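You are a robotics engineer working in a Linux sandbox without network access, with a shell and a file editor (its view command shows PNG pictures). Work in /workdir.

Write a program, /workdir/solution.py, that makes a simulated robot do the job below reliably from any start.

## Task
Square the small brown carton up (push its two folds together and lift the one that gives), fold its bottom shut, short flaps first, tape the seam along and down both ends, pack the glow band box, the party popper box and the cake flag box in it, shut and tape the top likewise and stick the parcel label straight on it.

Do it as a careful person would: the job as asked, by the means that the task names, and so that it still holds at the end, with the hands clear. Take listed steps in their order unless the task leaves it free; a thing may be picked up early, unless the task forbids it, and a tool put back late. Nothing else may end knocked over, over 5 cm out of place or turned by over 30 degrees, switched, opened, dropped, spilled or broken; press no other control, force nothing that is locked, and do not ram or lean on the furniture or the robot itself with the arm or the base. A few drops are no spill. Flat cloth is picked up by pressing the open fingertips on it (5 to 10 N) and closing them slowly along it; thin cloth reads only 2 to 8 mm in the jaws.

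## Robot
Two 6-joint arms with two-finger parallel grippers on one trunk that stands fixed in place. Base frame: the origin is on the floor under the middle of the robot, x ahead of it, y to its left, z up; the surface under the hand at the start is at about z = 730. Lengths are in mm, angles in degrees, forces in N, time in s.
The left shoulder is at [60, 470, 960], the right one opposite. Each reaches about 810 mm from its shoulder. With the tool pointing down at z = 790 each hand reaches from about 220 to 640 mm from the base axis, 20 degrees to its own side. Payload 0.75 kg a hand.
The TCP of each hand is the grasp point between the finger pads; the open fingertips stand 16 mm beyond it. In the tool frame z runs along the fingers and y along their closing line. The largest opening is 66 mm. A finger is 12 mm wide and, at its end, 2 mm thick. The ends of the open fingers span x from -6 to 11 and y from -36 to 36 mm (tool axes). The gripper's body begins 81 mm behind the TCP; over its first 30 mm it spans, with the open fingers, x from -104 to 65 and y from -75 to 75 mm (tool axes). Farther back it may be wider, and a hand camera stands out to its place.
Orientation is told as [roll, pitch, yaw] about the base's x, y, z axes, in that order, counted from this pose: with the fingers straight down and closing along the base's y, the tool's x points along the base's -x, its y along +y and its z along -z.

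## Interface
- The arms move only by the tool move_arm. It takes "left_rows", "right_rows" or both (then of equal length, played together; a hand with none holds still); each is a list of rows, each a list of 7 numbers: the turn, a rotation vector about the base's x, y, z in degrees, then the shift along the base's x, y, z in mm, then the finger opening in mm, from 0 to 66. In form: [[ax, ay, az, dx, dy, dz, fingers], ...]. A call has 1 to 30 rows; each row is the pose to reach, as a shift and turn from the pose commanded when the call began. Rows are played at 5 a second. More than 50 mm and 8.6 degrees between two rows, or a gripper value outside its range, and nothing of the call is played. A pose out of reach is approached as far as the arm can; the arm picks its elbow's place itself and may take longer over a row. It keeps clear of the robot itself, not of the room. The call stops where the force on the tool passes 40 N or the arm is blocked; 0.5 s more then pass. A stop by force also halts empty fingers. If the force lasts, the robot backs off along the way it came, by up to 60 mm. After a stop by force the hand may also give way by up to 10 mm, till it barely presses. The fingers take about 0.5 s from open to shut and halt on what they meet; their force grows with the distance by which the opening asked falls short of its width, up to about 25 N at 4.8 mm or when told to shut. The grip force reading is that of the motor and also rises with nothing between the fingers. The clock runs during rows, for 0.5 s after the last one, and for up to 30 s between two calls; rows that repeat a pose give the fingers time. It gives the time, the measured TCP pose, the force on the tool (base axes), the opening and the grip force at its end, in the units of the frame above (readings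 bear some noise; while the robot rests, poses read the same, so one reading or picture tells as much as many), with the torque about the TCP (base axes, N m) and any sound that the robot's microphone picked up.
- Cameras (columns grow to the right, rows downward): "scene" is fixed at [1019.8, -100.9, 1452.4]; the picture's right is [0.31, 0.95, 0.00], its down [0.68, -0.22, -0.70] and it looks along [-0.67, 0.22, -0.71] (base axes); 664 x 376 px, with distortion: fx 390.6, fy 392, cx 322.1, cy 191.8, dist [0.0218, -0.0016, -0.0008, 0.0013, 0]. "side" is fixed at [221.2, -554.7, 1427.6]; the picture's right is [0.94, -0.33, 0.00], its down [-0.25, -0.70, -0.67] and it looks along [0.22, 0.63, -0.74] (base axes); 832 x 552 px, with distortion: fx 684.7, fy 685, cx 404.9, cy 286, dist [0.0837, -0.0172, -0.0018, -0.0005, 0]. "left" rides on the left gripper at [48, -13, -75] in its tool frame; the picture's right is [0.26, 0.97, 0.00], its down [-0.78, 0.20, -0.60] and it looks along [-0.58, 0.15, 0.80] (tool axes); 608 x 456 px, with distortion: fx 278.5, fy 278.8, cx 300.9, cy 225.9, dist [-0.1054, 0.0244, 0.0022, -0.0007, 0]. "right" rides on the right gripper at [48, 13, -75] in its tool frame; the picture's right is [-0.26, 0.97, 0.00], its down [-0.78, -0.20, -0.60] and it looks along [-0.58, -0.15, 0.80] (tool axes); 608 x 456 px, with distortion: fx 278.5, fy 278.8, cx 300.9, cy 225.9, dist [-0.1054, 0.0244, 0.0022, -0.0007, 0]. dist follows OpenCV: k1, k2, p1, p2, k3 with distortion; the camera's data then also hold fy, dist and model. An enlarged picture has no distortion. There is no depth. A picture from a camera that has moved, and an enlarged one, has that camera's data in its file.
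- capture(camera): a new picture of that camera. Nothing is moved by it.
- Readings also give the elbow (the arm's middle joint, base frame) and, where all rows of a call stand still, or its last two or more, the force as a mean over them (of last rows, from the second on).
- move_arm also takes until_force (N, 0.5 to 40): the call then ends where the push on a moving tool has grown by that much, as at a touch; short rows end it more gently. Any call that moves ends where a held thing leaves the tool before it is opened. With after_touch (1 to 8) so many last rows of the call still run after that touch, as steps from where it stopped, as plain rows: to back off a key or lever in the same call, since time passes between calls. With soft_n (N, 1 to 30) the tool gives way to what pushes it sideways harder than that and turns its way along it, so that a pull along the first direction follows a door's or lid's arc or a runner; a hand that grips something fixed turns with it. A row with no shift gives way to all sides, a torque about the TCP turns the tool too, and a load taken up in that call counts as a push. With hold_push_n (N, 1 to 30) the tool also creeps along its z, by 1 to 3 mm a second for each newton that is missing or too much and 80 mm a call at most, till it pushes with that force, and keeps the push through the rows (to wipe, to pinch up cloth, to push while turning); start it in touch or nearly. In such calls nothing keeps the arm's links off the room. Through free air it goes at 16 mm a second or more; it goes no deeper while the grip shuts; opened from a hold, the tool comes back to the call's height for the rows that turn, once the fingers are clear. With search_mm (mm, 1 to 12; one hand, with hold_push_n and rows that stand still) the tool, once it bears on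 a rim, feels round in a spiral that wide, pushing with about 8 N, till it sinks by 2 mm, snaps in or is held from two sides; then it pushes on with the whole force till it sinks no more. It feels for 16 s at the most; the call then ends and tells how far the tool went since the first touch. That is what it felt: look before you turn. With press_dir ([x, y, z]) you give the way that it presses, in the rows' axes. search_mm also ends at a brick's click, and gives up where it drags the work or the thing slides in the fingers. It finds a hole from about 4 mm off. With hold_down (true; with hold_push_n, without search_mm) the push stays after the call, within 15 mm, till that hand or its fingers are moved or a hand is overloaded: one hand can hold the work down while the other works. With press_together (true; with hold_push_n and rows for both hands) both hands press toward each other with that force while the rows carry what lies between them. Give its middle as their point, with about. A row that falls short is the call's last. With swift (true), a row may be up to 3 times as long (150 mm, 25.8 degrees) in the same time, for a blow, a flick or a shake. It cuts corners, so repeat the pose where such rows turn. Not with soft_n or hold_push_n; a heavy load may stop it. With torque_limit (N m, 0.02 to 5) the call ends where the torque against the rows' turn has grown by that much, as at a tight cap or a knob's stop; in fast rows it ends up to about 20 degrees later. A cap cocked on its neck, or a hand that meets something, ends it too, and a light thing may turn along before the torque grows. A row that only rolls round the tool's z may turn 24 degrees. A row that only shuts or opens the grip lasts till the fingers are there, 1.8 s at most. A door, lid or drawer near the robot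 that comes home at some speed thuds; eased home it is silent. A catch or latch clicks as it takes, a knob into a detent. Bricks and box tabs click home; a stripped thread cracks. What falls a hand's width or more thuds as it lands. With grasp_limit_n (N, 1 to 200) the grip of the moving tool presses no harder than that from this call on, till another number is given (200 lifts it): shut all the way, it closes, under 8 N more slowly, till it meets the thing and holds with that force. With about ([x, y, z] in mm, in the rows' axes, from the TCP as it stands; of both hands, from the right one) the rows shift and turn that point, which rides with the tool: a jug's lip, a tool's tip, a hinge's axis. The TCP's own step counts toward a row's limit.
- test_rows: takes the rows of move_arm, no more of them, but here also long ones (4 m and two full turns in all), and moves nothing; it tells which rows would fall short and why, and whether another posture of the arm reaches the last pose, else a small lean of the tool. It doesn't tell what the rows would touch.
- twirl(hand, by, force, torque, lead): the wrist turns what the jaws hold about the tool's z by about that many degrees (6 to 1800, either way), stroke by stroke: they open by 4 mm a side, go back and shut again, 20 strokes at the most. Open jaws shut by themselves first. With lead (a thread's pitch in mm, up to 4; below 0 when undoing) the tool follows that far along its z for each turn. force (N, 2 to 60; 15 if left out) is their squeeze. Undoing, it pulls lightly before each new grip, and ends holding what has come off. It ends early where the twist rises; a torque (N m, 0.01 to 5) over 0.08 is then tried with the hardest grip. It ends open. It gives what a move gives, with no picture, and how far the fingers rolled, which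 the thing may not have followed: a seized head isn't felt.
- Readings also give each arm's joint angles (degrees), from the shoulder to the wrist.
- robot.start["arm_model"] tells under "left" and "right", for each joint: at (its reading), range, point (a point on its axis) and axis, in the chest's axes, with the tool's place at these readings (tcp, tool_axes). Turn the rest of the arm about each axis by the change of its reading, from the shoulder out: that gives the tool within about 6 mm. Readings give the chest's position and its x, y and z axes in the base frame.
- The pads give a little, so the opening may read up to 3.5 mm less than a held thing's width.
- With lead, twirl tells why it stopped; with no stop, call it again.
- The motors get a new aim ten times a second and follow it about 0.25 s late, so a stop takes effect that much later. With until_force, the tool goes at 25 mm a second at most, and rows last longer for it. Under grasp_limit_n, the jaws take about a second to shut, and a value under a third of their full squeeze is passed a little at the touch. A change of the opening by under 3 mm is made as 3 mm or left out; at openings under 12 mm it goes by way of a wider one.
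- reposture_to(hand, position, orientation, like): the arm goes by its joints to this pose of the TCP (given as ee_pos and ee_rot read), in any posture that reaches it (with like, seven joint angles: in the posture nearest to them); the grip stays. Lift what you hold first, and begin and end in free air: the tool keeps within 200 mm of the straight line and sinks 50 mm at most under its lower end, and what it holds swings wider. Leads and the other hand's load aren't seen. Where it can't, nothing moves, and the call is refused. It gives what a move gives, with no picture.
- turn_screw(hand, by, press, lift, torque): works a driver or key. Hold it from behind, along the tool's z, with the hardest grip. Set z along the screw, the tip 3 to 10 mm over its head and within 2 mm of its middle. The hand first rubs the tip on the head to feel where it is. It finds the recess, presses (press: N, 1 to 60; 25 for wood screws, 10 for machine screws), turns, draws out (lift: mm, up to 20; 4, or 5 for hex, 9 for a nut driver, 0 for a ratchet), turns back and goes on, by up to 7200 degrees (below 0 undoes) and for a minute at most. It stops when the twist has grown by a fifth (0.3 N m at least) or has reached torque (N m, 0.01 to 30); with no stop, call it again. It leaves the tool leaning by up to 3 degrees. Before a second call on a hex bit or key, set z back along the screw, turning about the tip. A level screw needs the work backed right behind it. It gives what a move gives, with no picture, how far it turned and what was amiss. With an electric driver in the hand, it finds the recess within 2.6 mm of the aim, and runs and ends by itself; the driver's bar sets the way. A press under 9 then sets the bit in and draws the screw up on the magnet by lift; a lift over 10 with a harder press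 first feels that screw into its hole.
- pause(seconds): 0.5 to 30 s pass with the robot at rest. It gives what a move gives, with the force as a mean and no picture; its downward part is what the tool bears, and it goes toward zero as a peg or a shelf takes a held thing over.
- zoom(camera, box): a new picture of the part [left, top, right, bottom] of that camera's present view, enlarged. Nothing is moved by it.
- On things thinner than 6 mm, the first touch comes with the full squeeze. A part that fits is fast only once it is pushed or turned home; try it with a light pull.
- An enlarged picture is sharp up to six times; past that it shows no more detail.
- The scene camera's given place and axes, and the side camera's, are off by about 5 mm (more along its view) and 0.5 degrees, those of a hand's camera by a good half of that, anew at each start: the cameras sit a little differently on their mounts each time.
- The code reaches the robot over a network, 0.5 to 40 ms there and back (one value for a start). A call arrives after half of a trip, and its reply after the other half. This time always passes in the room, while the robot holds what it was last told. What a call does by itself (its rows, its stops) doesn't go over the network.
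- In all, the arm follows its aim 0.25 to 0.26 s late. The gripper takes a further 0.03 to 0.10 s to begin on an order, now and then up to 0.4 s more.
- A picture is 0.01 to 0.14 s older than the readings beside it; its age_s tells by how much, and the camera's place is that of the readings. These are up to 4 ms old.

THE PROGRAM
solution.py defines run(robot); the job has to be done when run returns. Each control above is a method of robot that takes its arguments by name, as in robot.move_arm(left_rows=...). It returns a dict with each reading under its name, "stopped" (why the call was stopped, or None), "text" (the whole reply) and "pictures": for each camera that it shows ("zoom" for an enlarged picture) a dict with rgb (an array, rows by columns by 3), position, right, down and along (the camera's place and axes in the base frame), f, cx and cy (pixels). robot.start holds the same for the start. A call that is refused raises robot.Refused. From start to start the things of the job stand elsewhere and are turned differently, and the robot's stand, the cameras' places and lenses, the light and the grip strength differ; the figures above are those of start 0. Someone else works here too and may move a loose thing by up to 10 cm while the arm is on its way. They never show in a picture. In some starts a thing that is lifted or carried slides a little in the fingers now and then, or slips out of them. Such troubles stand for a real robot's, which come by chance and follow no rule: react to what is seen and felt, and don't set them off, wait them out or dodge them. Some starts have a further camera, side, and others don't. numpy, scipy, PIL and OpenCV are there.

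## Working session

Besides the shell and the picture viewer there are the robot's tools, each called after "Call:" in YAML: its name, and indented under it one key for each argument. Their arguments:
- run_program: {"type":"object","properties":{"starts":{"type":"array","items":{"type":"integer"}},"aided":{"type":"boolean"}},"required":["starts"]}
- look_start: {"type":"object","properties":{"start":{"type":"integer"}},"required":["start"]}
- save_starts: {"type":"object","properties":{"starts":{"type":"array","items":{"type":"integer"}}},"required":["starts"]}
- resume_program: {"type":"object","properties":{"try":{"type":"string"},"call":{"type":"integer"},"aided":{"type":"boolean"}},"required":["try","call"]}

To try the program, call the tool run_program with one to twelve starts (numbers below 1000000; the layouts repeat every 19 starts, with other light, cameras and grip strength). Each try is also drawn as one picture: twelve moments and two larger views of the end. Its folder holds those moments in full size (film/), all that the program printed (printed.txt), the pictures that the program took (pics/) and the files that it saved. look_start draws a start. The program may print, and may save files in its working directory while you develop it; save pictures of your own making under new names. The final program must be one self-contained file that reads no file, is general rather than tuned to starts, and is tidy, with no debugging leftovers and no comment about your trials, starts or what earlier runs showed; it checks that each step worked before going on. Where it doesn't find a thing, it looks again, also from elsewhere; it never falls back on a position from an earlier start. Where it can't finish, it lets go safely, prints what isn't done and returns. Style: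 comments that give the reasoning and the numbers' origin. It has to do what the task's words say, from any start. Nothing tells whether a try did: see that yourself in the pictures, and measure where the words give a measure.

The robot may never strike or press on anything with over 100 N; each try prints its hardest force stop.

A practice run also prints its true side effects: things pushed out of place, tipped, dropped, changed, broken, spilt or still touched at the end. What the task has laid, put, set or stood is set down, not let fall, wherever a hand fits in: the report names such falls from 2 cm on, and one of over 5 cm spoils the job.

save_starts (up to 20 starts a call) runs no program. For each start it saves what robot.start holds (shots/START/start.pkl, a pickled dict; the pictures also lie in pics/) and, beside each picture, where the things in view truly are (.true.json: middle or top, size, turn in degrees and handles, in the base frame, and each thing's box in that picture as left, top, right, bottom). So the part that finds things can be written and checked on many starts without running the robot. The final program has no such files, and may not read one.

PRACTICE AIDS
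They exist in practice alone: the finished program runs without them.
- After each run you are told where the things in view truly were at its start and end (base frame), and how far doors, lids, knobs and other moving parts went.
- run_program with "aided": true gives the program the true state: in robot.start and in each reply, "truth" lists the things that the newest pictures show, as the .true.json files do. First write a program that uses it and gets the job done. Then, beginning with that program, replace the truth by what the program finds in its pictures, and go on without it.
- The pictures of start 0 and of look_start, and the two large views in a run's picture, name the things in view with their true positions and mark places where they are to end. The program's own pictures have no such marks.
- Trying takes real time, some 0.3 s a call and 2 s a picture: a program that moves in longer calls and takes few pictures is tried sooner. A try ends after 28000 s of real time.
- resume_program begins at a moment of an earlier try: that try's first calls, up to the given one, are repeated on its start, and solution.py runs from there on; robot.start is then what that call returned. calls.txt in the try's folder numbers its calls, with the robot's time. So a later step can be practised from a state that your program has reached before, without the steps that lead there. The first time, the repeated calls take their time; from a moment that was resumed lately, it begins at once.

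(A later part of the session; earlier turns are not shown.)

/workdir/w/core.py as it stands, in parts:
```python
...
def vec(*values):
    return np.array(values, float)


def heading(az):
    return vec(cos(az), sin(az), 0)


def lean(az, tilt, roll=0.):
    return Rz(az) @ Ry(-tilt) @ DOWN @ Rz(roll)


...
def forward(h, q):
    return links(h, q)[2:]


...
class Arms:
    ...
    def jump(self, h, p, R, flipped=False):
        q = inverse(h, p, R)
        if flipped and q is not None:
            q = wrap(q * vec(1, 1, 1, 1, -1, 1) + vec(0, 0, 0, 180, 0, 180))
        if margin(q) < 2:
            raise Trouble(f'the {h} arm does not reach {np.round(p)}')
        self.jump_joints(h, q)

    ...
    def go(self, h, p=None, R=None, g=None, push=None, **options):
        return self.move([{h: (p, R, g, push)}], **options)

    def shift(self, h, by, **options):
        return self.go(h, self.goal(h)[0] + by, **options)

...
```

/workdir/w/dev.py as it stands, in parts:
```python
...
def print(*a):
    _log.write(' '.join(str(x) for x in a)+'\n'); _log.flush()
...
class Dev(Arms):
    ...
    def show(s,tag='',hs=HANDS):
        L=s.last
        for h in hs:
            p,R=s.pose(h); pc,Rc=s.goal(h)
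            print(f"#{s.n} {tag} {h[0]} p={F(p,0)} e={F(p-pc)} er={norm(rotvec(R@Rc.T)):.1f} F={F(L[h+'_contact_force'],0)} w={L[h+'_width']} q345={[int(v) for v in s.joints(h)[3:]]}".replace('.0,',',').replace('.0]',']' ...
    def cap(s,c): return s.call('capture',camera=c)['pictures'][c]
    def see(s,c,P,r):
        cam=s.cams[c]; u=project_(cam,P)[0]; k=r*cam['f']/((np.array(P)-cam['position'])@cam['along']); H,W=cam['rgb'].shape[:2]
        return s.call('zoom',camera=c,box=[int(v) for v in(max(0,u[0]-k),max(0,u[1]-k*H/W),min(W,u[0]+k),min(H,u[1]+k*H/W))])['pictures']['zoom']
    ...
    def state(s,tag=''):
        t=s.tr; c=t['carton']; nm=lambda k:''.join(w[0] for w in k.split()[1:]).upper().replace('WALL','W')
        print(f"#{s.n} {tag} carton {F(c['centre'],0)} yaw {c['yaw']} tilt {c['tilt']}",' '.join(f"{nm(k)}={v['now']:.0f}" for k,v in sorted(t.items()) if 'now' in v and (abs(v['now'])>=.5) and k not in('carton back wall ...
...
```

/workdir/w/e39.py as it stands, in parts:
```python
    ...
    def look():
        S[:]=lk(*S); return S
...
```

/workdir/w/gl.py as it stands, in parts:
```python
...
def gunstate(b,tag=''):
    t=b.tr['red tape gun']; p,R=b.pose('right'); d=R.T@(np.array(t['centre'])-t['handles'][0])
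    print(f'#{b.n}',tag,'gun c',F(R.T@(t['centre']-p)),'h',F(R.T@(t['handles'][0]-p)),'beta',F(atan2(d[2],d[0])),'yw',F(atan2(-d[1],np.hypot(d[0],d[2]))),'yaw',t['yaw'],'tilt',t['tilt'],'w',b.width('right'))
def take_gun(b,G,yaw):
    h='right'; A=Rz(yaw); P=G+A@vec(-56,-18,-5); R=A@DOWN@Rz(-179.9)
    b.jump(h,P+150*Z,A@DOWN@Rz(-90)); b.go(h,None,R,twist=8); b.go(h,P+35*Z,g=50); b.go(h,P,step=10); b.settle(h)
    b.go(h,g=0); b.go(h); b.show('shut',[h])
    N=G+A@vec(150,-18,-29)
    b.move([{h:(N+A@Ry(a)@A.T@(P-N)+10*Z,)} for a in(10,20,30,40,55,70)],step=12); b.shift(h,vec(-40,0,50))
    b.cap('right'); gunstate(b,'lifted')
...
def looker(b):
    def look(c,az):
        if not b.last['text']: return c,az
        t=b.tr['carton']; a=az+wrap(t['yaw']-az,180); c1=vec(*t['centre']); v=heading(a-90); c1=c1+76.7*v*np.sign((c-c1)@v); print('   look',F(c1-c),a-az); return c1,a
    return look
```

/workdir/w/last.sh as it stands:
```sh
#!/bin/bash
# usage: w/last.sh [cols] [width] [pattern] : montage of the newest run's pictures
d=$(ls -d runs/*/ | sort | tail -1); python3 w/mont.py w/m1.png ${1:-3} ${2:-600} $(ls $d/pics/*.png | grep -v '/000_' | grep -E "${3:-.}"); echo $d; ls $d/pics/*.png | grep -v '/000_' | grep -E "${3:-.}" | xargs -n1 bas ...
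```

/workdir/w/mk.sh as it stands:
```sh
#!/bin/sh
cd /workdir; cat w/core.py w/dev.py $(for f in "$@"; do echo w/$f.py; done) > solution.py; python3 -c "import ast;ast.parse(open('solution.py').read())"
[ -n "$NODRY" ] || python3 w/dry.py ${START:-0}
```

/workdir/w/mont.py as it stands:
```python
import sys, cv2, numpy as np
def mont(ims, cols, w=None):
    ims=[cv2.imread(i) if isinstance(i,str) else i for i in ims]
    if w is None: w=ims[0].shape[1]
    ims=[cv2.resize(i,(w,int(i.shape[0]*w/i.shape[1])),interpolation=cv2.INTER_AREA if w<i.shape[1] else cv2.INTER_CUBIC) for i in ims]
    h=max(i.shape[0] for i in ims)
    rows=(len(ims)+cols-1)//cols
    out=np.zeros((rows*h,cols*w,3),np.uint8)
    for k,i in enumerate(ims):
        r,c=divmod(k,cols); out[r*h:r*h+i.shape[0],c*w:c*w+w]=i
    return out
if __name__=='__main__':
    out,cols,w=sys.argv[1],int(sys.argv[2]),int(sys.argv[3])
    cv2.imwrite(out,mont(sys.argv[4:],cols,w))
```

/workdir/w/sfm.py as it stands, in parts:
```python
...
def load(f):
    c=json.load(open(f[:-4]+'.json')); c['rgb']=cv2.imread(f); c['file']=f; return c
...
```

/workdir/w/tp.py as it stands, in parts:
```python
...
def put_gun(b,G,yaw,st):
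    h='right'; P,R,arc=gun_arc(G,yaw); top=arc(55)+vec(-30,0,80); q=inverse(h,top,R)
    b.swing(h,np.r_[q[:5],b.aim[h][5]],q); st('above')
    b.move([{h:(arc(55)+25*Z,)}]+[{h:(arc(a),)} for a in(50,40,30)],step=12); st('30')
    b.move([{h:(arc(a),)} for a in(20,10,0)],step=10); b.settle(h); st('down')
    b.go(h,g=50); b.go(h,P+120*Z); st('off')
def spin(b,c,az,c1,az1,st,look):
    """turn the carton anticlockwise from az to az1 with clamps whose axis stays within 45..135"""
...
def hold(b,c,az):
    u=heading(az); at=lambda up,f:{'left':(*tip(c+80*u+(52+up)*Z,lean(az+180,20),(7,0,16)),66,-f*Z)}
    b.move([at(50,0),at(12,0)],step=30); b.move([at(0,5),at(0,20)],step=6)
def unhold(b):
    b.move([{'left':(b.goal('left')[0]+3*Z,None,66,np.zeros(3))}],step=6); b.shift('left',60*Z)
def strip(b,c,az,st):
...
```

View /workdir/w/m1.png

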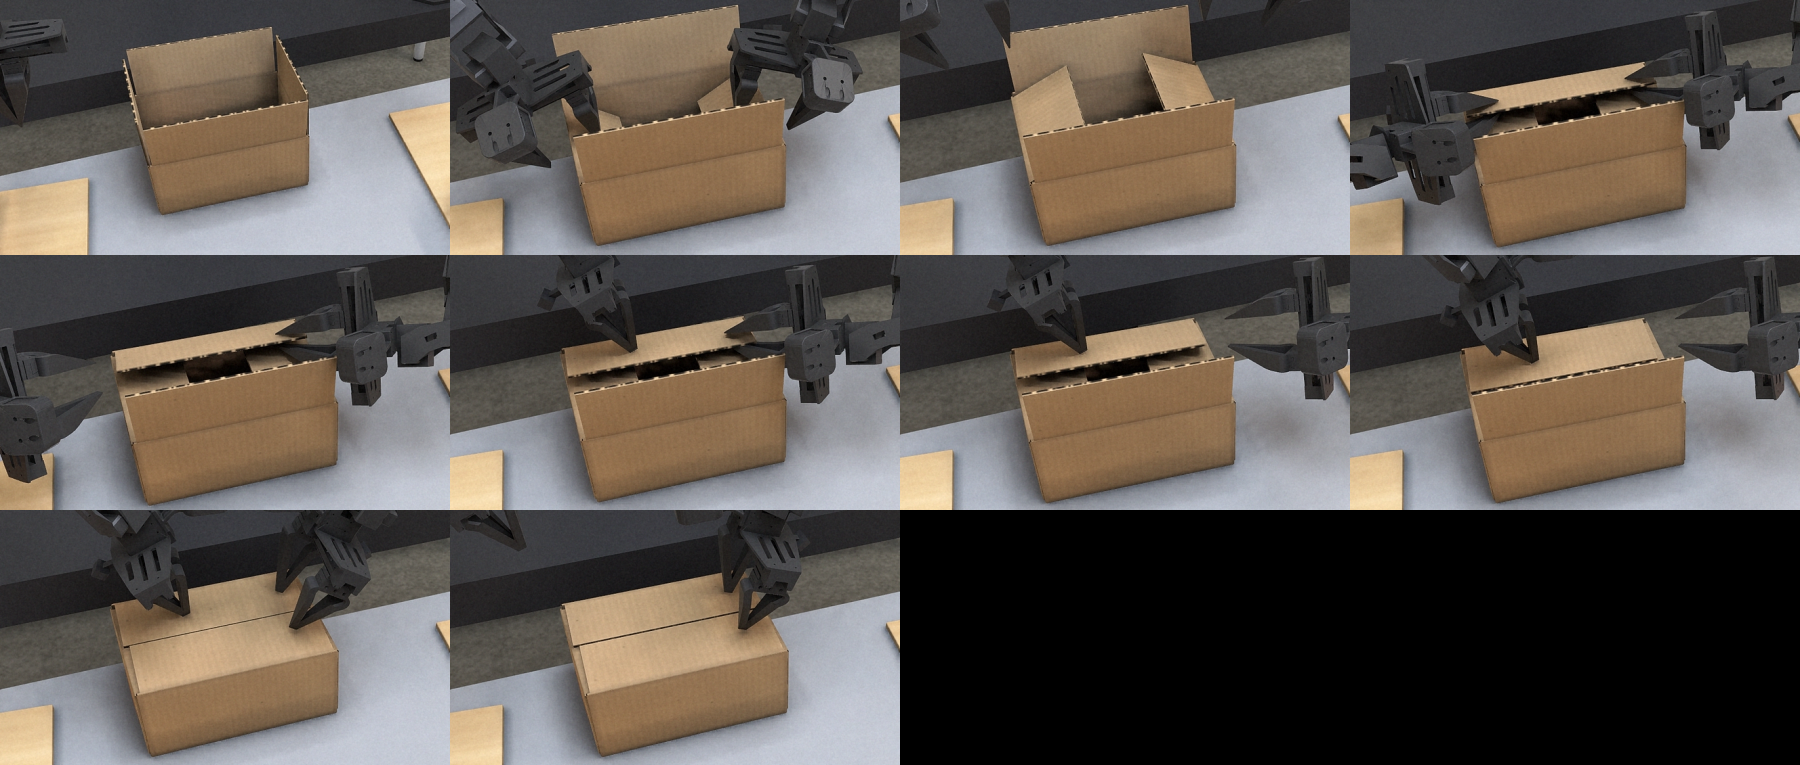

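```bash
cd /workdir
cat > w/e40.py <<'E'
def run(robot):
    b=Dev(robot,resume=('070_start0',414)); c=vec(331,2,782); az=90; look=looker(b)
    def st(t):
        if t in('-100','wall','off') or not isinstance(t,str): b.see('scene',c+vec(0,-30,40),230); b.state(t); b.show(t,['right'])
    def gun():
        b.cap('scene'); t=b.tr['red tape gun']; print('gun',t['centre'],t['yaw']); return (vec(*t['centre']),t['yaw']) if b.last['text'] else (vec(453,-369,768),-6)
    b.go('right',grasp_limit_n=200); b.go('left',grasp_limit_n=200)
    G,yaw=gun(); take_gun(b,G,yaw); strip(b,c,az,st); put_gun(b,G,yaw,lambda t:0); b.ih=None; unhold(b); st(0); c,az=look(c,az)
    b.jump('right',vec(400,-130,930),lean(95,22,90))
    spin(b,c,az,vec(355,0,782),262,st,look); c,az=look(vec(355,0,782),82)
    b.shift('right',vec(0,-100,50)); hold(b,c,az); G1,yaw=gun(); take_gun(b,G1,yaw); strip(b,c,az,st); put_gun(b,G,yaw,lambda t:0); unhold(b); b.shift('left',vec(0,150,50)); st(0); b.see('side',c,200)
E
w/mk.sh gl tp e40
```

```text
  call 454 left: |q4| 10 margin 29 dist 383 [ 65.  18. 118. -40.  17. 146.]
  call 455 left: |q4| 16 margin 26 dist 363 [ 66.  17. 120. -43.  16. 149.]
  call 461 left: |q4| 14 margin 22 dist 546 [ 63.  22. 110. -32.  19. 136.]
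  call 461 right: |q4| 14 margin 22 dist 546 [ 40.  48.  63.  34.  76. -15.]
  call 466 right: |q4| 16 margin 26 dist 355 [ 66.  16. 120. -43.  16. 149.]
  call 467 right: |q4| 17 margin 27 dist 363 [ 65.  18. 118. -40.  17. 146.]
  call 468 right: |q4| 11 margin 29 dist 383 [ 45.  21. 113.  47.  27.  14.]
dry ok 95
```

Call:
resume_program:
  try: "070_start0"
  call: 414
  aided: true

```text
start 0: the program ran to its end; ended at 848 s after 106 calls; force stops 0; side effects: none; picture: runs/071_start0/film.png
truly, at the start (base frame, mm): small brown carton middle [415.0, 80.0, 732.0], turned -111.0 degrees; glow band box middle [407.0, -246.0, 757.0], turned -5.0 degrees; small brown carton inside top [373.0, 96.0, 808.0], turned -111.0 degrees; party popper box middle [438.0, 362.0, 760.0], turned -93.0 degrees; cake flag box middle [353.0, 366.0, 755.0], turned -93.0 degrees; parcel label middle [553.0, 355.0, 814.0], turned -93.0 degrees; small brown carton back wall middle [361.0, -60.0, 741.0], turned to 178.0 degrees (shut 90.0, open 0.0); small brown carton right wall middle [348.0, -93.0, 734.0], turned to 2.0 degrees (shut 90.0, open 0.0); small brown carton back bottom flap middle [278.0, -28.0, 741.0], turned to 0.0 degrees (shut 90.0, open 0.0); small brown carton back top flap middle [444.0, -92.0, 741.0], turned to 0.0 degrees (shut 90.0, open 0.0); small brown carton right bottom flap middle [269.0, -62.0, 734.0], turned to -0.0 degrees (shut 90.0, open 0.0); small brown carton right top flap middle [427.0, -124.0, 734.0], turned to -0.0 degrees (shut 90.0, open 0.0); order board middle [478.0, 360.0, 734.0], turned -93.0 degrees; label feeder middle [579.0, 354.0, 776.0], turned -93.0 degrees; yellow birthday t-shirt middle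 [400.0, 619.0, 758.0], its own corners (two of the hem, then the upper outer ends) [[337.0, 637.0, 732.0], [366.0, 550.0, 732.0], [396.0, 523.0, 731.0], [356.0, 701.0, 731.0]], the middle of its top edge [500.0, 598.0, 732.0], 20% lying open; small brown carton front bottom flap middle [332.0, 112.0, 732.0], turned to 0.0 degrees (shut 90.0, open 0.0)
truly, at the end (base frame, mm): small brown carton middle [431.0, -4.0, 782.0], turned -98.0 degrees; glow band box middle [300.0, 16.0, 755.0], turned -99.0 degrees; party popper box middle [373.0, -51.0, 758.0], turned 79.0 degrees; cake flag box middle [384.0, 59.0, 753.0], turned 82.0 degrees; parcel label middle [553.0, 355.0, 814.0], turned -93.0 degrees; red tape gun middle [456.0, -367.0, 768.0], turned -7.0 degrees; tape gun board middle [459.0, -340.0, 734.0], turned -95.0 degrees; small brown carton left top flap middle [367.0, 77.0, 829.0], turned to 90.0 degrees (shut 90.0, open 0.0); small brown carton left wall middle [370.0, 115.0, 782.0], turned to 87.5 degrees (shut 90.0, open 0.0); small brown carton back top flap middle [316.0, 6.0, 833.0], turned to 90.3 degrees (shut 90.0, open 0.0); small brown carton front top flap middle [393.0, 1.0, 833.0], turned to 90.3 degrees (shut 90.0, open 0.0); order board middle [478.0, 360.0, 734.0], turned -93.0 degrees; small brown carton right wall middle [339.0, -107.0, 782.0], turned to 87.5 degrees (shut 90.0, open 0.0); small brown carton back wall middle [278.0, 12.0, 782.0], turned to 92.5 degrees (shut 90.0, open 0.0); label feeder middle [579.0, 354.0, 776.0], turned -93.0 degrees; small brown carton right top flap middle [343.0, -69.0, 829.0], turned to 90.0 degrees (shut 90.0, open 0.0)
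truly, parts that move: small brown carton back wall turns from 90 (shut) to 0 (open) degrees: 178 at the start, 92.5 to 178 on the way, 92.5 at the end; small brown carton right wall turns from 90 (shut) to 0 (open) degrees: 2 at the start, 2 to 87.5 on the way, 87.5 at the end; small brown carton back bottom flap turns from 90 (shut) to 0 (open) degrees: 0 at the start, 0 to 90.2 on the way, 90 at the end; small brown carton back top flap turns from 90 (shut) to 0 (open) degrees: 0 at the start, -8.1 to 90.3 on the way, 90.3 at the end; small brown carton right bottom flap turns from 90 (shut) to 0 (open) degrees: -0 at the start, -0 to 89.9 on the way, 89.7 at the end; small brown carton right top flap turns from 90 (shut) to 0 (open) degrees: -0 at the start, -0 to 121.2 on the way, 90 at the end; small brown carton front bottom flap turns from 90 (shut) to 0 (open) degrees: 0 at the start, 0 to 90.2 on the way, 90 at the end; small brown carton left top flap turns from 90 (shut) to 0 (open) degrees: -1.2 at the start, -1.2 to 128.1 on the way, 90 at the end
```

```bash
cd /workdir; cat runs/071_start0/log.txt | cut -c1-200; w/last.sh 4 450 'zoom|side'
```

```text
gun [453.0, -369.0, 768.0] -6.0
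#426 shut r p=[396,-381,762] e=[0.3,-0,-1] er=0.3 F=[0,0,4] w=22.0 q345=[0,34,-158]
#429 lifted gun c [47.5, -24.7, 41.1] h [-13.5, -6.4, -29.4] beta 49.1 yw 11.1 yaw -6.0 tilt 50 w 21.8
#434 SOUND heard: rip
#435 SOUND heard: rip, snap
#436 -100 carton [254.0, -1.0, 782.0] yaw 90.0 tilt 90 BBF=90 BTF=90 FBF=90 FTF=90 LBF=90 LTF=90 LW=88 RBF=90 RTF=90 RW=88
#436 -100 r p=[315,-299,912] e=[0.1,0.2,-0.2] er=0.8 F=[8,2,-3] w=23.5 q345=[54,99,129]
e 6.156836749907455
e 2.3120138919789497
e 2.086102585263802
e 1.4337609751174512
#443 wall carton [254.0, -1.0, 782.0] yaw 90.0 tilt 90 BBF=90 BTF=90 FBF=90 FTF=90 LBF=90 LTF=90 LW=88 RBF=90 RTF=90 RW=88
#443 wall r p=[316,-319,831] e=[1.2,1.6,0.5] er=1.9 F=[-8,-5,4] w=22.0 q345=[53,99,108]
#445 off carton [254.0, -1.0, 782.0] yaw 90.0 tilt 90 BBF=90 BTF=90 FBF=90 FTF=90 LBF=90 LTF=90 LW=88 RBF=90 RTF=90 RW=88
#445 off r p=[316,-425,873] e=[0.7,-0.3,-1.9] er=0.5 F=[-3,2,-11] w=22.0 q345=[37,107,115]
#458 0 carton [254.0, -2.0, 782.0] yaw 90.0 tilt 90 BBF=90 BTF=78 FBF=90 FTF=78 LBF=90 LTF=89 LW=88 RBF=90 RTF=89 RW=88
#458 0 r p=[395,-383,884] e=[-0.5,-1.8,1.5] er=0.6 F=[0,1,-5] w=49.8 q345=[0,56,-159]
   look [-0.3, -4.0, 0.0] 0.0
#466 135.0 carton [301.0, -49.0, 782.0] yaw 134.0 tilt 90 BBF=90 BTF=78 FBF=90 FTF=78 LBF=90 LTF=89 LW=88 RBF=90 RTF=89 RW=88
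#466 135.0 r p=[429,-71,882] e=[0.4,0.5,-3.7] er=0.6 F=[-2,-1,-5] w=65.5 q345=[32,83,-14]
   look [1.2, 4.3, 0.0] -1.0
#473 225.0 carton [408.0, -50.0, 782.0] yaw -135.0 tilt 90 BBF=90 BTF=78 FBF=90 FTF=78 LBF=90 LTF=89 LW=88 RBF=90 RTF=89 RW=88
#473 225.0 r p=[403,-47,881] e=[-0.7,-0.1,-4.2] er=0.5 F=[-2,-2,-5] w=65.5 q345=[33,79,-12]
   look [-1.2, 4.2, 0.0] 0.0
#480 262.0 carton [431.0, -5.0, 782.0] yaw -98.0 tilt 90 BBF=90 BTF=78 FBF=90 FTF=78 LBF=90 LTF=89 LW=88 RBF=90 RTF=89 RW=88
#480 262.0 r p=[341,-102,884] e=[-0.3,-0.3,-1.2] er=0.3 F=[-1,-1,-6] w=65.5 q345=[38,31,22]
   look [0.0, 5.7, 0.0] 0.0
   look [0.0, 5.7, 0.0] 0.0
gun [452.0, -365.0, 768.0] -6.0
#491 shut r p=[394,-378,762] e=[-0.7,-0.6,-1.3] er=0.3 F=[1,0,6] w=21.8 q345=[0,34,-157]
#494 lifted gun c [48.6, -23.9, 41.8] h [-12.8, -5.9, -29.1] beta 49.2 yw 10.9 yaw -7.0 tilt 49 w 21.8
#499 SOUND heard: rip
#500 SOUND heard: rip, rip, rip, rip
#501 -100 carton [431.0, -4.0, 782.0] yaw -98.0 tilt 90 BBF=90 BTF=90 FBF=90 FTF=90 LBF=90 LTF=90 LW=88 RBF=90 RTF=90 RW=88
#501 -100 r p=[304,-290,911] e=[-0.3,1.1,-0.7] er=0.6 F=[7,2,-2] w=23.5 q345=[59,94,128]
#503 SOUND heard: rip
e -0.1500782786248819
#504 SOUND heard: rip, snap, rip
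#505 wall carton [431.0, -4.0, 782.0] yaw -98.0 tilt 90 BBF=90 BTF=90 FBF=90 FTF=90 LBF=90 LTF=90 LW=88 RBF=90 RTF=90 RW=88
#505 wall r p=[299,-324,830] e=[-0.4,1,-0.1] er=0.4 F=[-7,-5,4] w=22.0 q345=[55,95,106]
#506 SOUND heard: snap
#507 off carton [431.0, -4.0, 782.0] yaw -98.0 tilt 90 BBF=90 BTF=90 FBF=90 FTF=90 LBF=90 LTF=90 LW=88 RBF=90 RTF=90 RW=88
#507 off r p=[286,-429,873] e=[1,-0,-1.9] er=0.8 F=[-2,3,-10] w=22.0 q345=[38,102,112]
#519 0 carton [431.0, -4.0, 782.0] yaw -98.0 tilt 90 BBF=90 BTF=90 FBF=90 FTF=90 LBF=90 LTF=90 LW=88 RBF=90 RTF=90 RW=88
#519 0 r p=[396,-380,885] e=[0.8,0.9,2] er=0.2 F=[1,0,-5] w=49.8 q345=[0,56,-158]
runs/071_start0/
482_zoom.png 505_zoom.png 512_zoom.png 514_zoom.png 528_zoom.png 536_zoom.png 544_zoom.png 551_zoom.png 572_zoom.png 577_zoom.png 579_zoom.png 591_zoom.png 592_zoom.png 
```

View /workdir/w/m1.png

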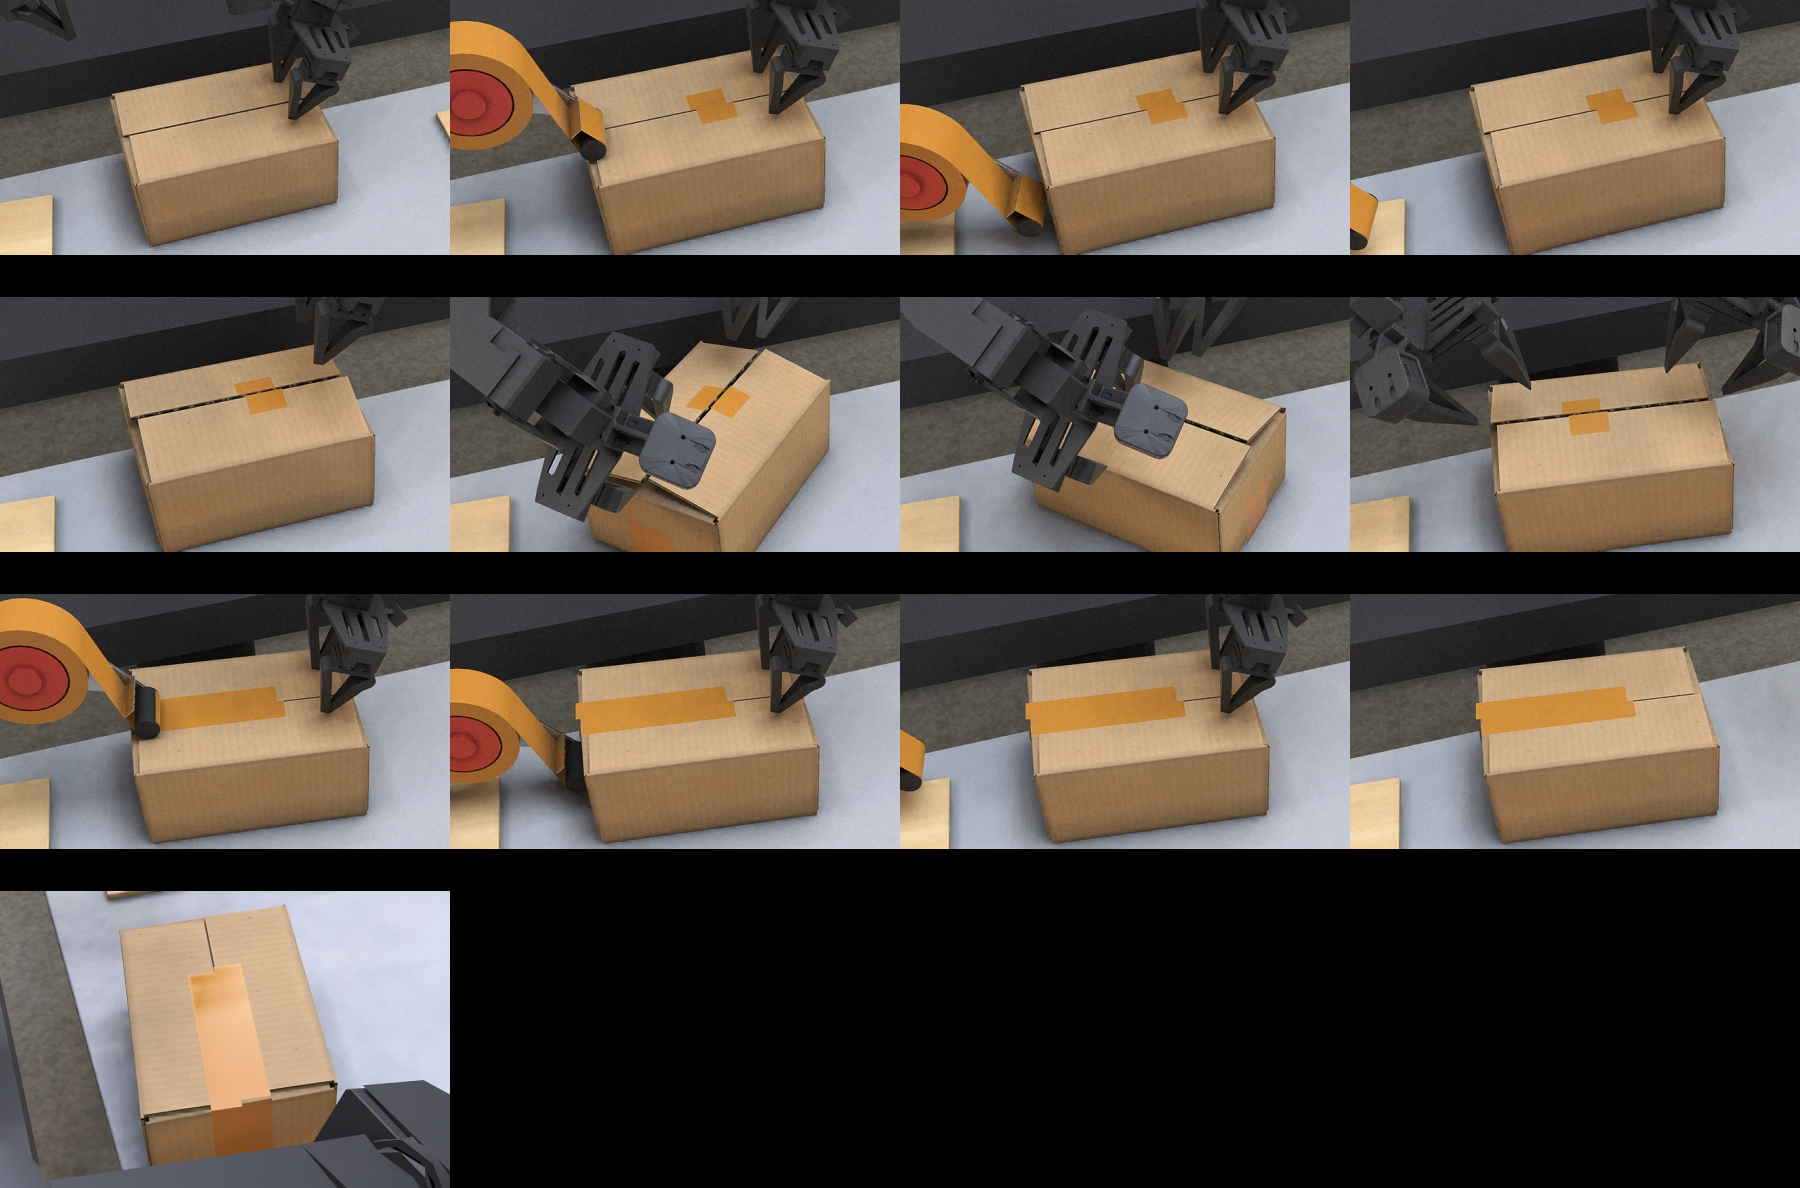

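```bash
cd /workdir
cat > /tmp/g.py <<'E'
import pickle,sys,numpy as np
exec(open('/workdir/w/core.py').read())
def F(v,n=1): return np.round(np.asarray(v,float),n).tolist()
for run,calls in(('071_start0',(429,436,443,494,501,505)),('064_start0',range(214,232)),('063_start0',range(205,225)),('059_start0',range(128,160))):
    d=pickle.load(open(f'/workdir/runs/{run}/state.pkl','rb')); last=None
    for n in calls:
        if n not in d['reads']: continue
        t=d['hist'][n]['tr']; g=t['red tape gun']
        if g==last: continue
        last=g; p,R=forward('right',d['reads'][n]['right'][0]); C=t['carton']; az=C['yaw']%180; v=heading(az-90); u=heading(az)
        c=vec(*C['centre']); c=c+76.7*v*np.sign(350-c[0]); L=np.array([u,v,Z])
        print(run[:3],n,'c',F(L@(g['centre']-c),0),'h',F(L@(g['handles'][0]-c),0),'yaw',g['yaw']-az,'tilt',g['tilt'],'| tool c',F(R.T@(g['centre']-p),0),'h',F(R.T@(g['handles'][0]-p),0),'tcp',F(L@(p-c),0))
print(g)
E
python3 /tmp/g.py
```

```text
071 429 c [-376.0, 231.0, 168.0] h [-387.0, 170.0, 240.0] yaw -96.0 tilt 50 | tool c [48.0, -25.0, 41.0] h [-14.0, -6.0, -29.0] tcp [-395.0, 182.0, 210.0]
071 436 c [-232.0, 1.0, 137.0] h [-326.0, -8.0, 134.0] yaw -6.0 tilt 89 | tool c [49.0, -25.0, 40.0] h [-11.0, 4.0, -27.0] tcp [-298.0, -15.0, 130.0]
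071 443 c [-258.0, 11.0, 61.0] h [-348.0, -15.0, 52.0] yaw -16.0 tilt 91 | tool c [56.0, -15.0, 32.0] h [-18.0, -1.0, -24.0] tcp [-318.0, -15.0, 49.0]
071 494 c [-351.0, 257.0, 167.0] h [-370.0, 197.0, 239.0] yaw -89.0 tilt 49 | tool c [49.0, -24.0, 42.0] h [-13.0, -6.0, -29.0] tcp [-376.0, 210.0, 210.0]
071 501 c [-229.0, 1.0, 135.0] h [-324.0, -1.0, 132.0] yaw -1.0 tilt 89 | tool c [50.0, -25.0, 48.0] h [-8.0, 3.0, -23.0] tcp [-301.0, -9.0, 129.0]
071 505 c [-263.0, 2.0, 58.0] h [-358.0, 1.0, 52.0] yaw 0.0 tilt 90 | tool c [52.0, -16.0, 49.0] h [-6.0, -2.0, -24.0] tcp [-335.0, -9.0, 48.0]
064 214 c [-115.0, -1.0, 136.0] h [-210.0, -3.0, 134.0] yaw -1.0 tilt 90 | tool c [46.0, -23.0, 46.0] h [-12.0, 4.0, -24.0] tcp [-184.0, -9.0, 131.0]
064 216 c [-155.0, 1.0, 137.0] h [-251.0, -2.0, 134.0] yaw -2.0 tilt 90 | tool c [47.0, -23.0, 46.0] h [-12.0, 4.0, -24.0] tcp [-224.0, -8.0, 131.0]
064 218 c [-195.0, 1.0, 136.0] h [-290.0, -3.0, 134.0] yaw -2.0 tilt 90 | tool c [47.0, -23.0, 46.0] h [-12.0, 4.0, -24.0] tcp [-263.0, -8.0, 131.0]
064 220 c [-234.0, 1.0, 137.0] h [-329.0, -2.0, 134.0] yaw -2.0 tilt 90 | tool c [47.0, -24.0, 45.0] h [-11.0, 4.0, -25.0] tcp [-302.0, -8.0, 131.0]
064 222 c [-281.0, 3.0, 103.0] h [-376.0, -2.0, 95.0] yaw -3.0 tilt 89 | tool c [50.0, -17.0, 46.0] h [-13.0, -1.0, -25.0] tcp [-349.0, -8.0, 92.0]
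064 224 c [-265.0, 3.0, 107.0] h [-359.0, -2.0, 97.0] yaw -4.0 tilt 89 | tool c [49.0, -17.0, 45.0] h [-13.0, -1.0, -25.0] tcp [-332.0, -7.0, 94.0]
064 225 c [-260.0, 5.0, 106.0] h [-354.0, -1.0, 97.0] yaw -4.0 tilt 89 | tool c [50.0, -16.0, 46.0] h [-12.0, -1.0, -25.0] tcp [-327.0, -6.0, 94.0]
064 226 c [-259.0, 6.0, 105.0] h [-353.0, 0.0, 97.0] yaw -3.0 tilt 89 | tool c [50.0, -16.0, 45.0] h [-12.0, -1.0, -25.0] tcp [-326.0, -5.0, 94.0]
064 227 c [-258.0, 5.0, 63.0] h [-353.0, 0.0, 55.0] yaw -3.0 tilt 89 | tool c [50.0, -16.0, 45.0] h [-12.0, -2.0, -26.0] tcp [-325.0, -6.0, 51.0]
064 228 c [-258.0, 5.0, 63.0] h [-353.0, 0.0, 55.0] yaw -3.0 tilt 89 | tool c [50.0, -16.0, 45.0] h [-12.0, -2.0, -26.0] tcp [-325.0, -6.0, 51.0]
064 229 c [-362.0, 3.0, 100.0] h [-457.0, -1.0, 103.0] yaw -3.0 tilt 89 | tool c [50.0, -16.0, 46.0] h [-12.0, -3.0, -26.0] tcp [-430.0, -8.0, 95.0]
064 230 c [-362.0, 3.0, 100.0] h [-457.0, -1.0, 103.0] yaw -3.0 tilt 89 | tool c [50.0, -16.0, 46.0] h [-12.0, -3.0, -26.0] tcp [-430.0, -8.0, 95.0]
064 231 c [-320.0, 3.0, 189.0] h [-416.0, -2.0, 191.0] yaw -3.0 tilt 89 | tool c [51.0, -16.0, 46.0] h [-12.0, -2.0, -25.0] tcp [-389.0, -8.0, 185.0]
063 205 c [-349.0, 155.0, -88.0] h [-368.0, 61.0, -88.0] yaw -89.0 tilt 0 | tool c [55.0, -21.0, -2.0] h [-39.0, -5.0, -3.0] tcp [-371.0, 100.0, -91.0]
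063 206 c [-343.0, 299.0, 49.0] h [-363.0, 242.0, 122.0] yaw -88.0 tilt 51 | tool c [46.0, -24.0, 44.0] h [-13.0, -7.0, -28.0] tcp [-369.0, 255.0, 94.0]
063 207 c [-348.0, 262.0, 96.0] h [-367.0, 204.0, 169.0] yaw -88.0 tilt 51 | tool c [46.0, -24.0, 44.0] h [-14.0, -6.0, -28.0] tcp [-373.0, 218.0, 141.0]
063 208 c [-348.0, 261.0, 96.0] h [-367.0, 204.0, 170.0] yaw -88.0 tilt 51 | tool c [45.0, -24.0, 44.0] h [-14.0, -6.0, -29.0] tcp [-373.0, 218.0, 141.0]
063 209 c [-347.0, 135.0, 119.0] h [-367.0, 77.0, 192.0] yaw -88.0 tilt 51 | tool c [46.0, -23.0, 45.0] h [-14.0, -5.0, -27.0] tcp [-372.0, 91.0, 164.0]
063 210 c [-338.0, 48.0, 115.0] h [-374.0, 94.0, 190.0] yaw 35.0 tilt 53 | tool c [51.0, -16.0, 49.0] h [-5.0, 2.0, -26.0] tcp [-371.0, 90.0, 164.0]
063 211 c [-257.0, -2.0, 199.0] h [-352.0, 1.0, 209.0] yaw 2.0 tilt 90 | tool c [47.0, -18.0, 52.0] h [-8.0, -1.0, -23.0] tcp [-330.0, -7.0, 201.0]
063 212 c [-111.0, -3.0, 173.0] h [-205.0, 0.0, 181.0] yaw 2.0 tilt 90 | tool c [46.0, -17.0, 53.0] h [-9.0, -1.0, -22.0] tcp [-183.0, -6.0, 175.0]
063 213 c [-110.0, -2.0, 173.0] h [-205.0, 0.0, 181.0] yaw 2.0 tilt 89 | tool c [47.0, -17.0, 53.0] h [-9.0, -1.0, -22.0] tcp [-183.0, -6.0, 175.0]
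063 214 c [-112.0, -4.0, 145.0] h [-206.0, -2.0, 150.0] yaw 2.0 tilt 90 | tool c [45.0, -20.0, 52.0] h [-9.0, 1.0, -22.0] tcp [-183.0, -8.0, 144.0]
063 215 c [-112.0, -4.0, 145.0] h [-206.0, -2.0, 149.0] yaw 2.0 tilt 90 | tool c [45.0, -20.0, 52.0] h [-9.0, 2.0, -22.0] tcp [-183.0, -8.0, 144.0]
063 216 c [-226.0, -2.0, 145.0] h [-322.0, 0.0, 149.0] yaw 1.0 tilt 91 | tool c [47.0, -21.0, 52.0] h [-8.0, 1.0, -23.0] tcp [-299.0, -7.0, 144.0]
063 218 c [-278.0, -1.0, 103.0] h [-372.0, 0.0, 95.0] yaw 1.0 tilt 89 | tool c [48.0, -17.0, 52.0] h [-8.0, -1.0, -22.0] tcp [-350.0, -7.0, 92.0]
063 220 c [-260.0, -1.0, 106.0] h [-355.0, 1.0, 96.0] yaw 1.0 tilt 89 | tool c [48.0, -17.0, 53.0] h [-7.0, -1.0, -22.0] tcp [-333.0, -6.0, 93.0]
063 221 c [-260.0, -0.0, 105.0] h [-355.0, 1.0, 95.0] yaw 1.0 tilt 89 | tool c [48.0, -17.0, 52.0] h [-8.0, -1.0, -23.0] tcp [-332.0, -6.0, 93.0]
063 222 c [-259.0, 2.0, 62.0] h [-354.0, 2.0, 55.0] yaw 0.0 tilt 89 | tool c [48.0, -15.0, 52.0] h [-9.0, -2.0, -23.0] tcp [-331.0, -5.0, 51.0]
063 223 c [-259.0, 2.0, 62.0] h [-354.0, 2.0, 55.0] yaw 0.0 tilt 89 | tool c [48.0, -15.0, 52.0] h [-9.0, -2.0, -23.0] tcp [-331.0, -5.0, 51.0]
063 224 c [-364.0, 1.0, 99.0] h [-460.0, 2.0, 101.0] yaw 1.0 tilt 89 | tool c [50.0, -17.0, 52.0] h [-8.0, -3.0, -23.0] tcp [-438.0, -6.0, 94.0]
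059 133 c [-112.0, -17.0, 147.0] h [-206.0, -22.0, 152.0] yaw -3.0 tilt 90 | tool c [49.0, -19.0, 53.0] h [-5.0, -0.0, -22.0] tcp [-185.0, -30.0, 147.0]
059 134 c [-112.0, -17.0, 147.0] h [-207.0, -22.0, 152.0] yaw -3.0 tilt 90 | tool c [49.0, -19.0, 53.0] h [-5.0, 0.0, -22.0] tcp [-185.0, -30.0, 147.0]
059 135 c [-112.0, -17.0, 144.0] h [-207.0, -22.0, 148.0] yaw -4.0 tilt 90 | tool c [49.0, -19.0, 54.0] h [-5.0, 0.0, -22.0] tcp [-186.0, -30.0, 143.0]
059 137 c [-113.0, -16.0, 140.0] h [-208.0, -22.0, 141.0] yaw -4.0 tilt 90 | tool c [49.0, -21.0, 53.0] h [-5.0, 1.0, -22.0] tcp [-187.0, -29.0, 137.0]
059 138 c [-113.0, -16.0, 140.0] h [-208.0, -22.0, 140.0] yaw -4.0 tilt 90 | tool c [49.0, -21.0, 53.0] h [-5.0, 2.0, -22.0] tcp [-187.0, -29.0, 137.0]
059 139 c [-166.0, -17.0, 138.0] h [-262.0, -22.0, 137.0] yaw -3.0 tilt 90 | tool c [50.0, -22.0, 53.0] h [-4.0, 2.0, -22.0] tcp [-241.0, -30.0, 134.0]
059 140 c [-167.0, -17.0, 138.0] h [-262.0, -22.0, 137.0] yaw -3.0 tilt 90 | tool c [49.0, -22.0, 53.0] h [-4.0, 2.0, -22.0] tcp [-241.0, -30.0, 134.0]
059 141 c [-226.0, -16.0, 138.0] h [-321.0, -21.0, 137.0] yaw -3.0 tilt 91 | tool c [50.0, -22.0, 53.0] h [-3.0, 2.0, -22.0] tcp [-301.0, -30.0, 134.0]
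059 143 c [-273.0, -14.0, 105.0] h [-368.0, -22.0, 96.0] yaw -4.0 tilt 90 | tool c [52.0, -17.0, 54.0] h [-3.0, -1.0, -22.0] tcp [-348.0, -31.0, 94.0]
059 145 c [-262.0, -15.0, 101.0] h [-357.0, -23.0, 96.0] yaw -4.0 tilt 91 | tool c [52.0, -15.0, 53.0] h [-4.0, -2.0, -22.0] tcp [-336.0, -31.0, 92.0]
059 147 c [-261.0, -16.0, 82.0] h [-356.0, -23.0, 79.0] yaw -4.0 tilt 90 | tool c [51.0, -14.0, 54.0] h [-4.0, -3.0, -22.0] tcp [-335.0, -31.0, 75.0]
059 149 c [-260.0, -15.0, 64.0] h [-355.0, -20.0, 61.0] yaw -4.0 tilt 90 | tool c [52.0, -14.0, 54.0] h [-3.0, -3.0, -22.0] tcp [-335.0, -30.0, 56.0]
059 150 c [-260.0, -15.0, 63.0] h [-355.0, -20.0, 61.0] yaw -4.0 tilt 90 | tool c [52.0, -13.0, 55.0] h [-3.0, -3.0, -22.0] tcp [-335.0, -30.0, 56.0]
059 151 c [-260.0, -15.0, 43.0] h [-355.0, -21.0, 41.0] yaw -4.0 tilt 90 | tool c [52.0, -13.0, 54.0] h [-4.0, -3.0, -22.0] tcp [-335.0, -30.0, 36.0]
059 153 c [-291.0, -15.0, 44.0] h [-386.0, -21.0, 41.0] yaw -4.0 tilt 90 | tool c [53.0, -14.0, 55.0] h [-3.0, -3.0, -22.0] tcp [-367.0, -30.0, 36.0]
059 154 c [-292.0, -15.0, 44.0] h [-387.0, -21.0, 41.0] yaw -4.0 tilt 90 | tool c [52.0, -14.0, 54.0] h [-4.0, -3.0, -23.0] tcp [-367.0, -30.0, 36.0]
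059 155 c [-351.0, -15.0, 43.0] h [-446.0, -21.0, 40.0] yaw -4.0 tilt 90 | tool c [53.0, -14.0, 54.0] h [-3.0, -4.0, -22.0] tcp [-426.0, -31.0, 35.0]
059 156 c [-352.0, -15.0, 43.0] h [-447.0, -21.0, 40.0] yaw -4.0 tilt 90 | tool c [52.0, -14.0, 54.0] h [-3.0, -4.0, -23.0] tcp [-426.0, -31.0, 35.0]
{'name': 'red tape gun', 'centre': [431.0, -317.0, 899.0], 'size': [307.0, 125.0, 58.0], 'yaw': 91.0, 'tilt': 90, 'foot_top_z': [813.0, 984.0], 'handles': [[433.0, -412.0, 896.0]]}
```

```bash
cd /workdir && python3 w/mont.py w/m1.png 2 900 runs/071_start0/pics/505_zoom.png runs/071_start0/pics/572_zoom.png runs/071_start0/pics/512_zoom.png runs/071_start0/pics/577_zoom.png
```

```text
(no output)
```

View /workdir/w/m1.png

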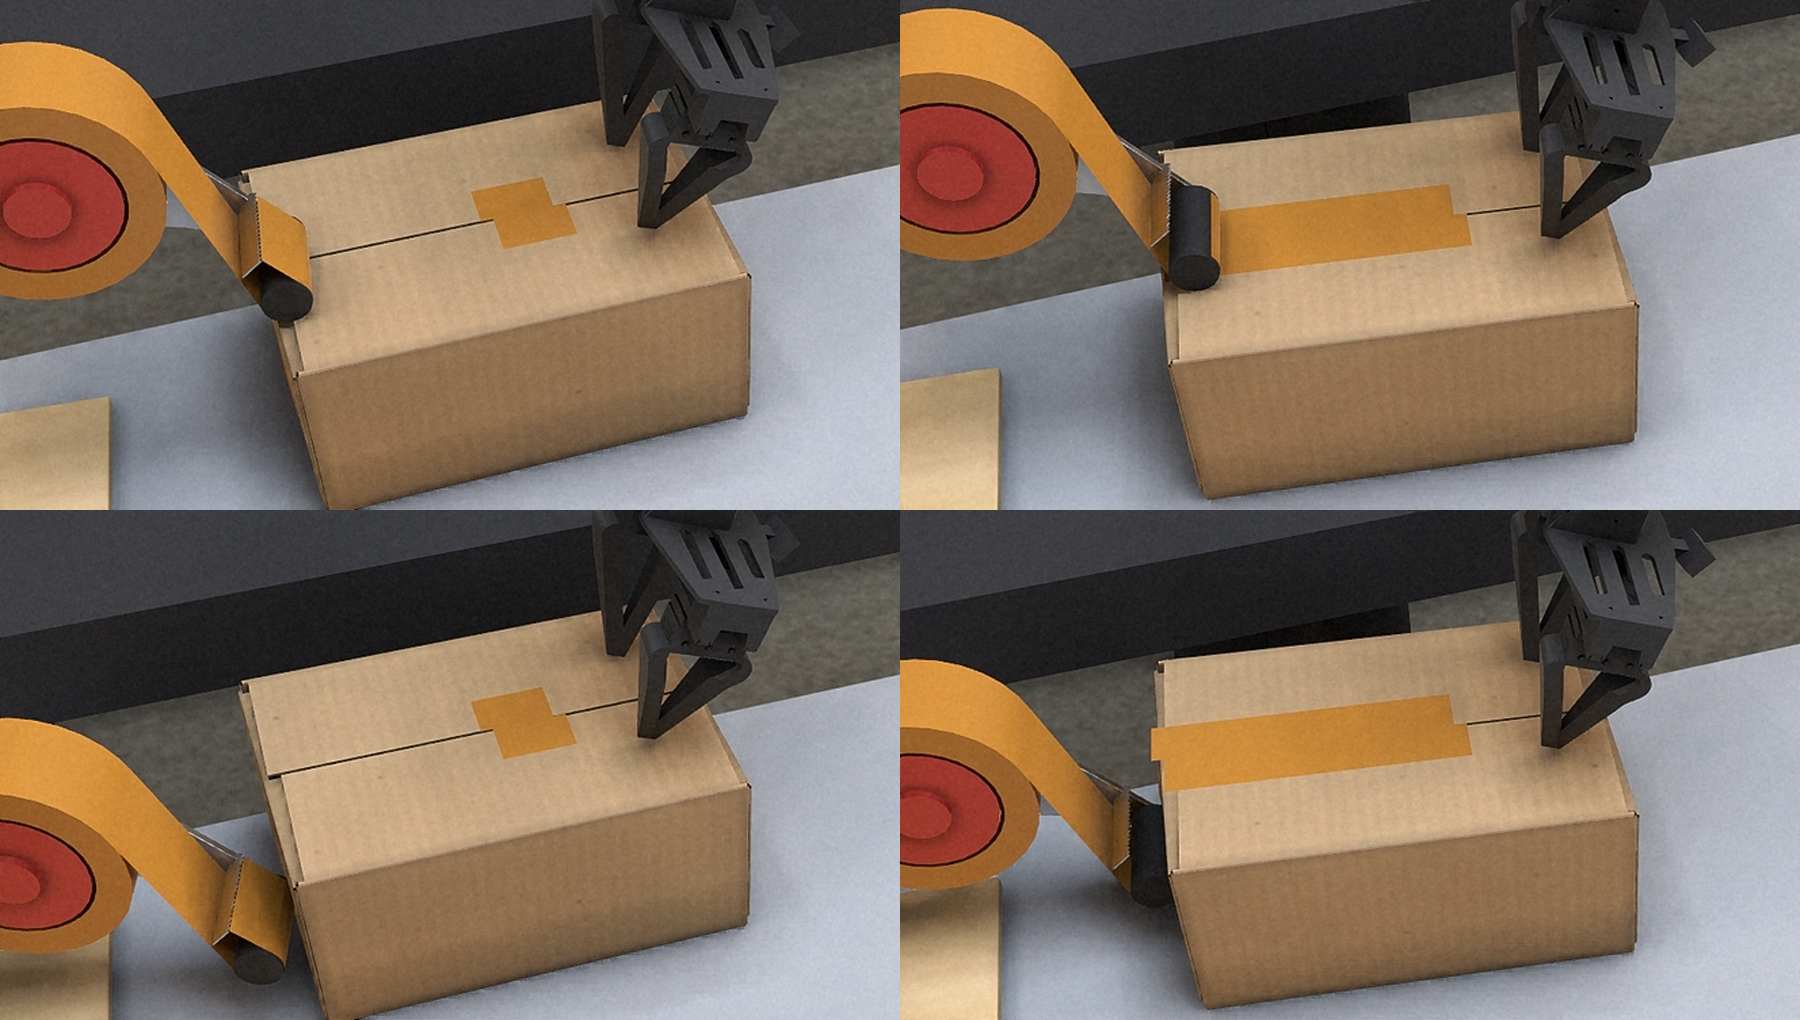

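```bash
cd /workdir && for r in 059 063 064; do echo $r; grep -E 'SOUND|^e ' runs/${r}_start0/log.txt | tr '\n' ';' | sed 's/SOUND heard://g'; echo; done; cat w/e33.py | head -20; ls runs/071_start0/pics/*right.png runs/063_start0/pics/*right.png runs/057_start0/pics/*right.png runs/058_start0/pics/*right.png; python3 w/mont.py w/m1.png 3 600 $(ls runs/071_start0/pics/*right.png runs/063_start0/pics/*right.png | grep -v 000_)
```

```text
059
#133  rip;#139  rip;#141  rip, rip;#143  rip;#145  rip;#147  rip;#155  snap;
063
#214  rip;#216  rip, rip;e 3.6841027429005955;#221  snap, rip;e 0.38948146313290566;#222  rip;#224  snap;
064
#214  rip;#216  rip;#218  rip;#220  rip;e 4.932865340135319;e 4.598046856884834;e 0.793389710581471;#227  rip;#229  snap;
def run(robot):
    b=Dev(robot,resume=('057_start0',132)); c=vec(415,31,856); az=95; u=heading(az); v=heading(az-90)
    b.ih=ih=inhand(52,(51,-17,51)); T=c+(52.5+12)*Z
    def st(t,cam='scene'):
        b.see(cam,T-70*u-20*Z,150); r=roller(b,ih)-c
        print(f'#{b.n}',t,'roller',F([r@u,r@v,r[2]]),'F',F(b.last['right_contact_force'],0),pry(b),F(b.tr['carton']['centre'],0))
    at=lambda P,al,f=(0,0,0):gunat(P,269,al,ih,f)
    E=c+52.5*Z-113.5*u
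    for d in(4,10,16): b.move([at(T+15*u-d*Z,15,-6*Z)],step=3); st(d)
    b.move([at(T-40*u-16*Z,15,-6*Z)],step=5); st('-40')
    b.move([at(T-100*u-16*Z,15,-6*Z)],step=5); st('-100')
    b.move([at(T-112*u-10*Z,15,-4*Z),at(E-22*u+5*Z,12),at(E-22*u-12*Z,5)],step=4,twist=3); st('corner')
    b.move([at(E-10*u-12*Z,5,7*u)],step=3); st('in')
    for s in(30,50,70): b.move([at(E-9*u-s*Z,5,7*u)],step=4); st(s)
    b.move([at(E-40*u-70*Z,5)],step=6); st('off')
    b.move([at(E-100*u-70*Z,5)],step=6); st('off'); st('off','side')
runs/057_start0/pics/151_right.png
runs/063_start0/pics/249_right.png
runs/071_start0/pics/497_right.png
runs/071_start0/pics/565_right.pngls: cannot access 'runs/058_start0/pics/*right.png': No such file or directory
```

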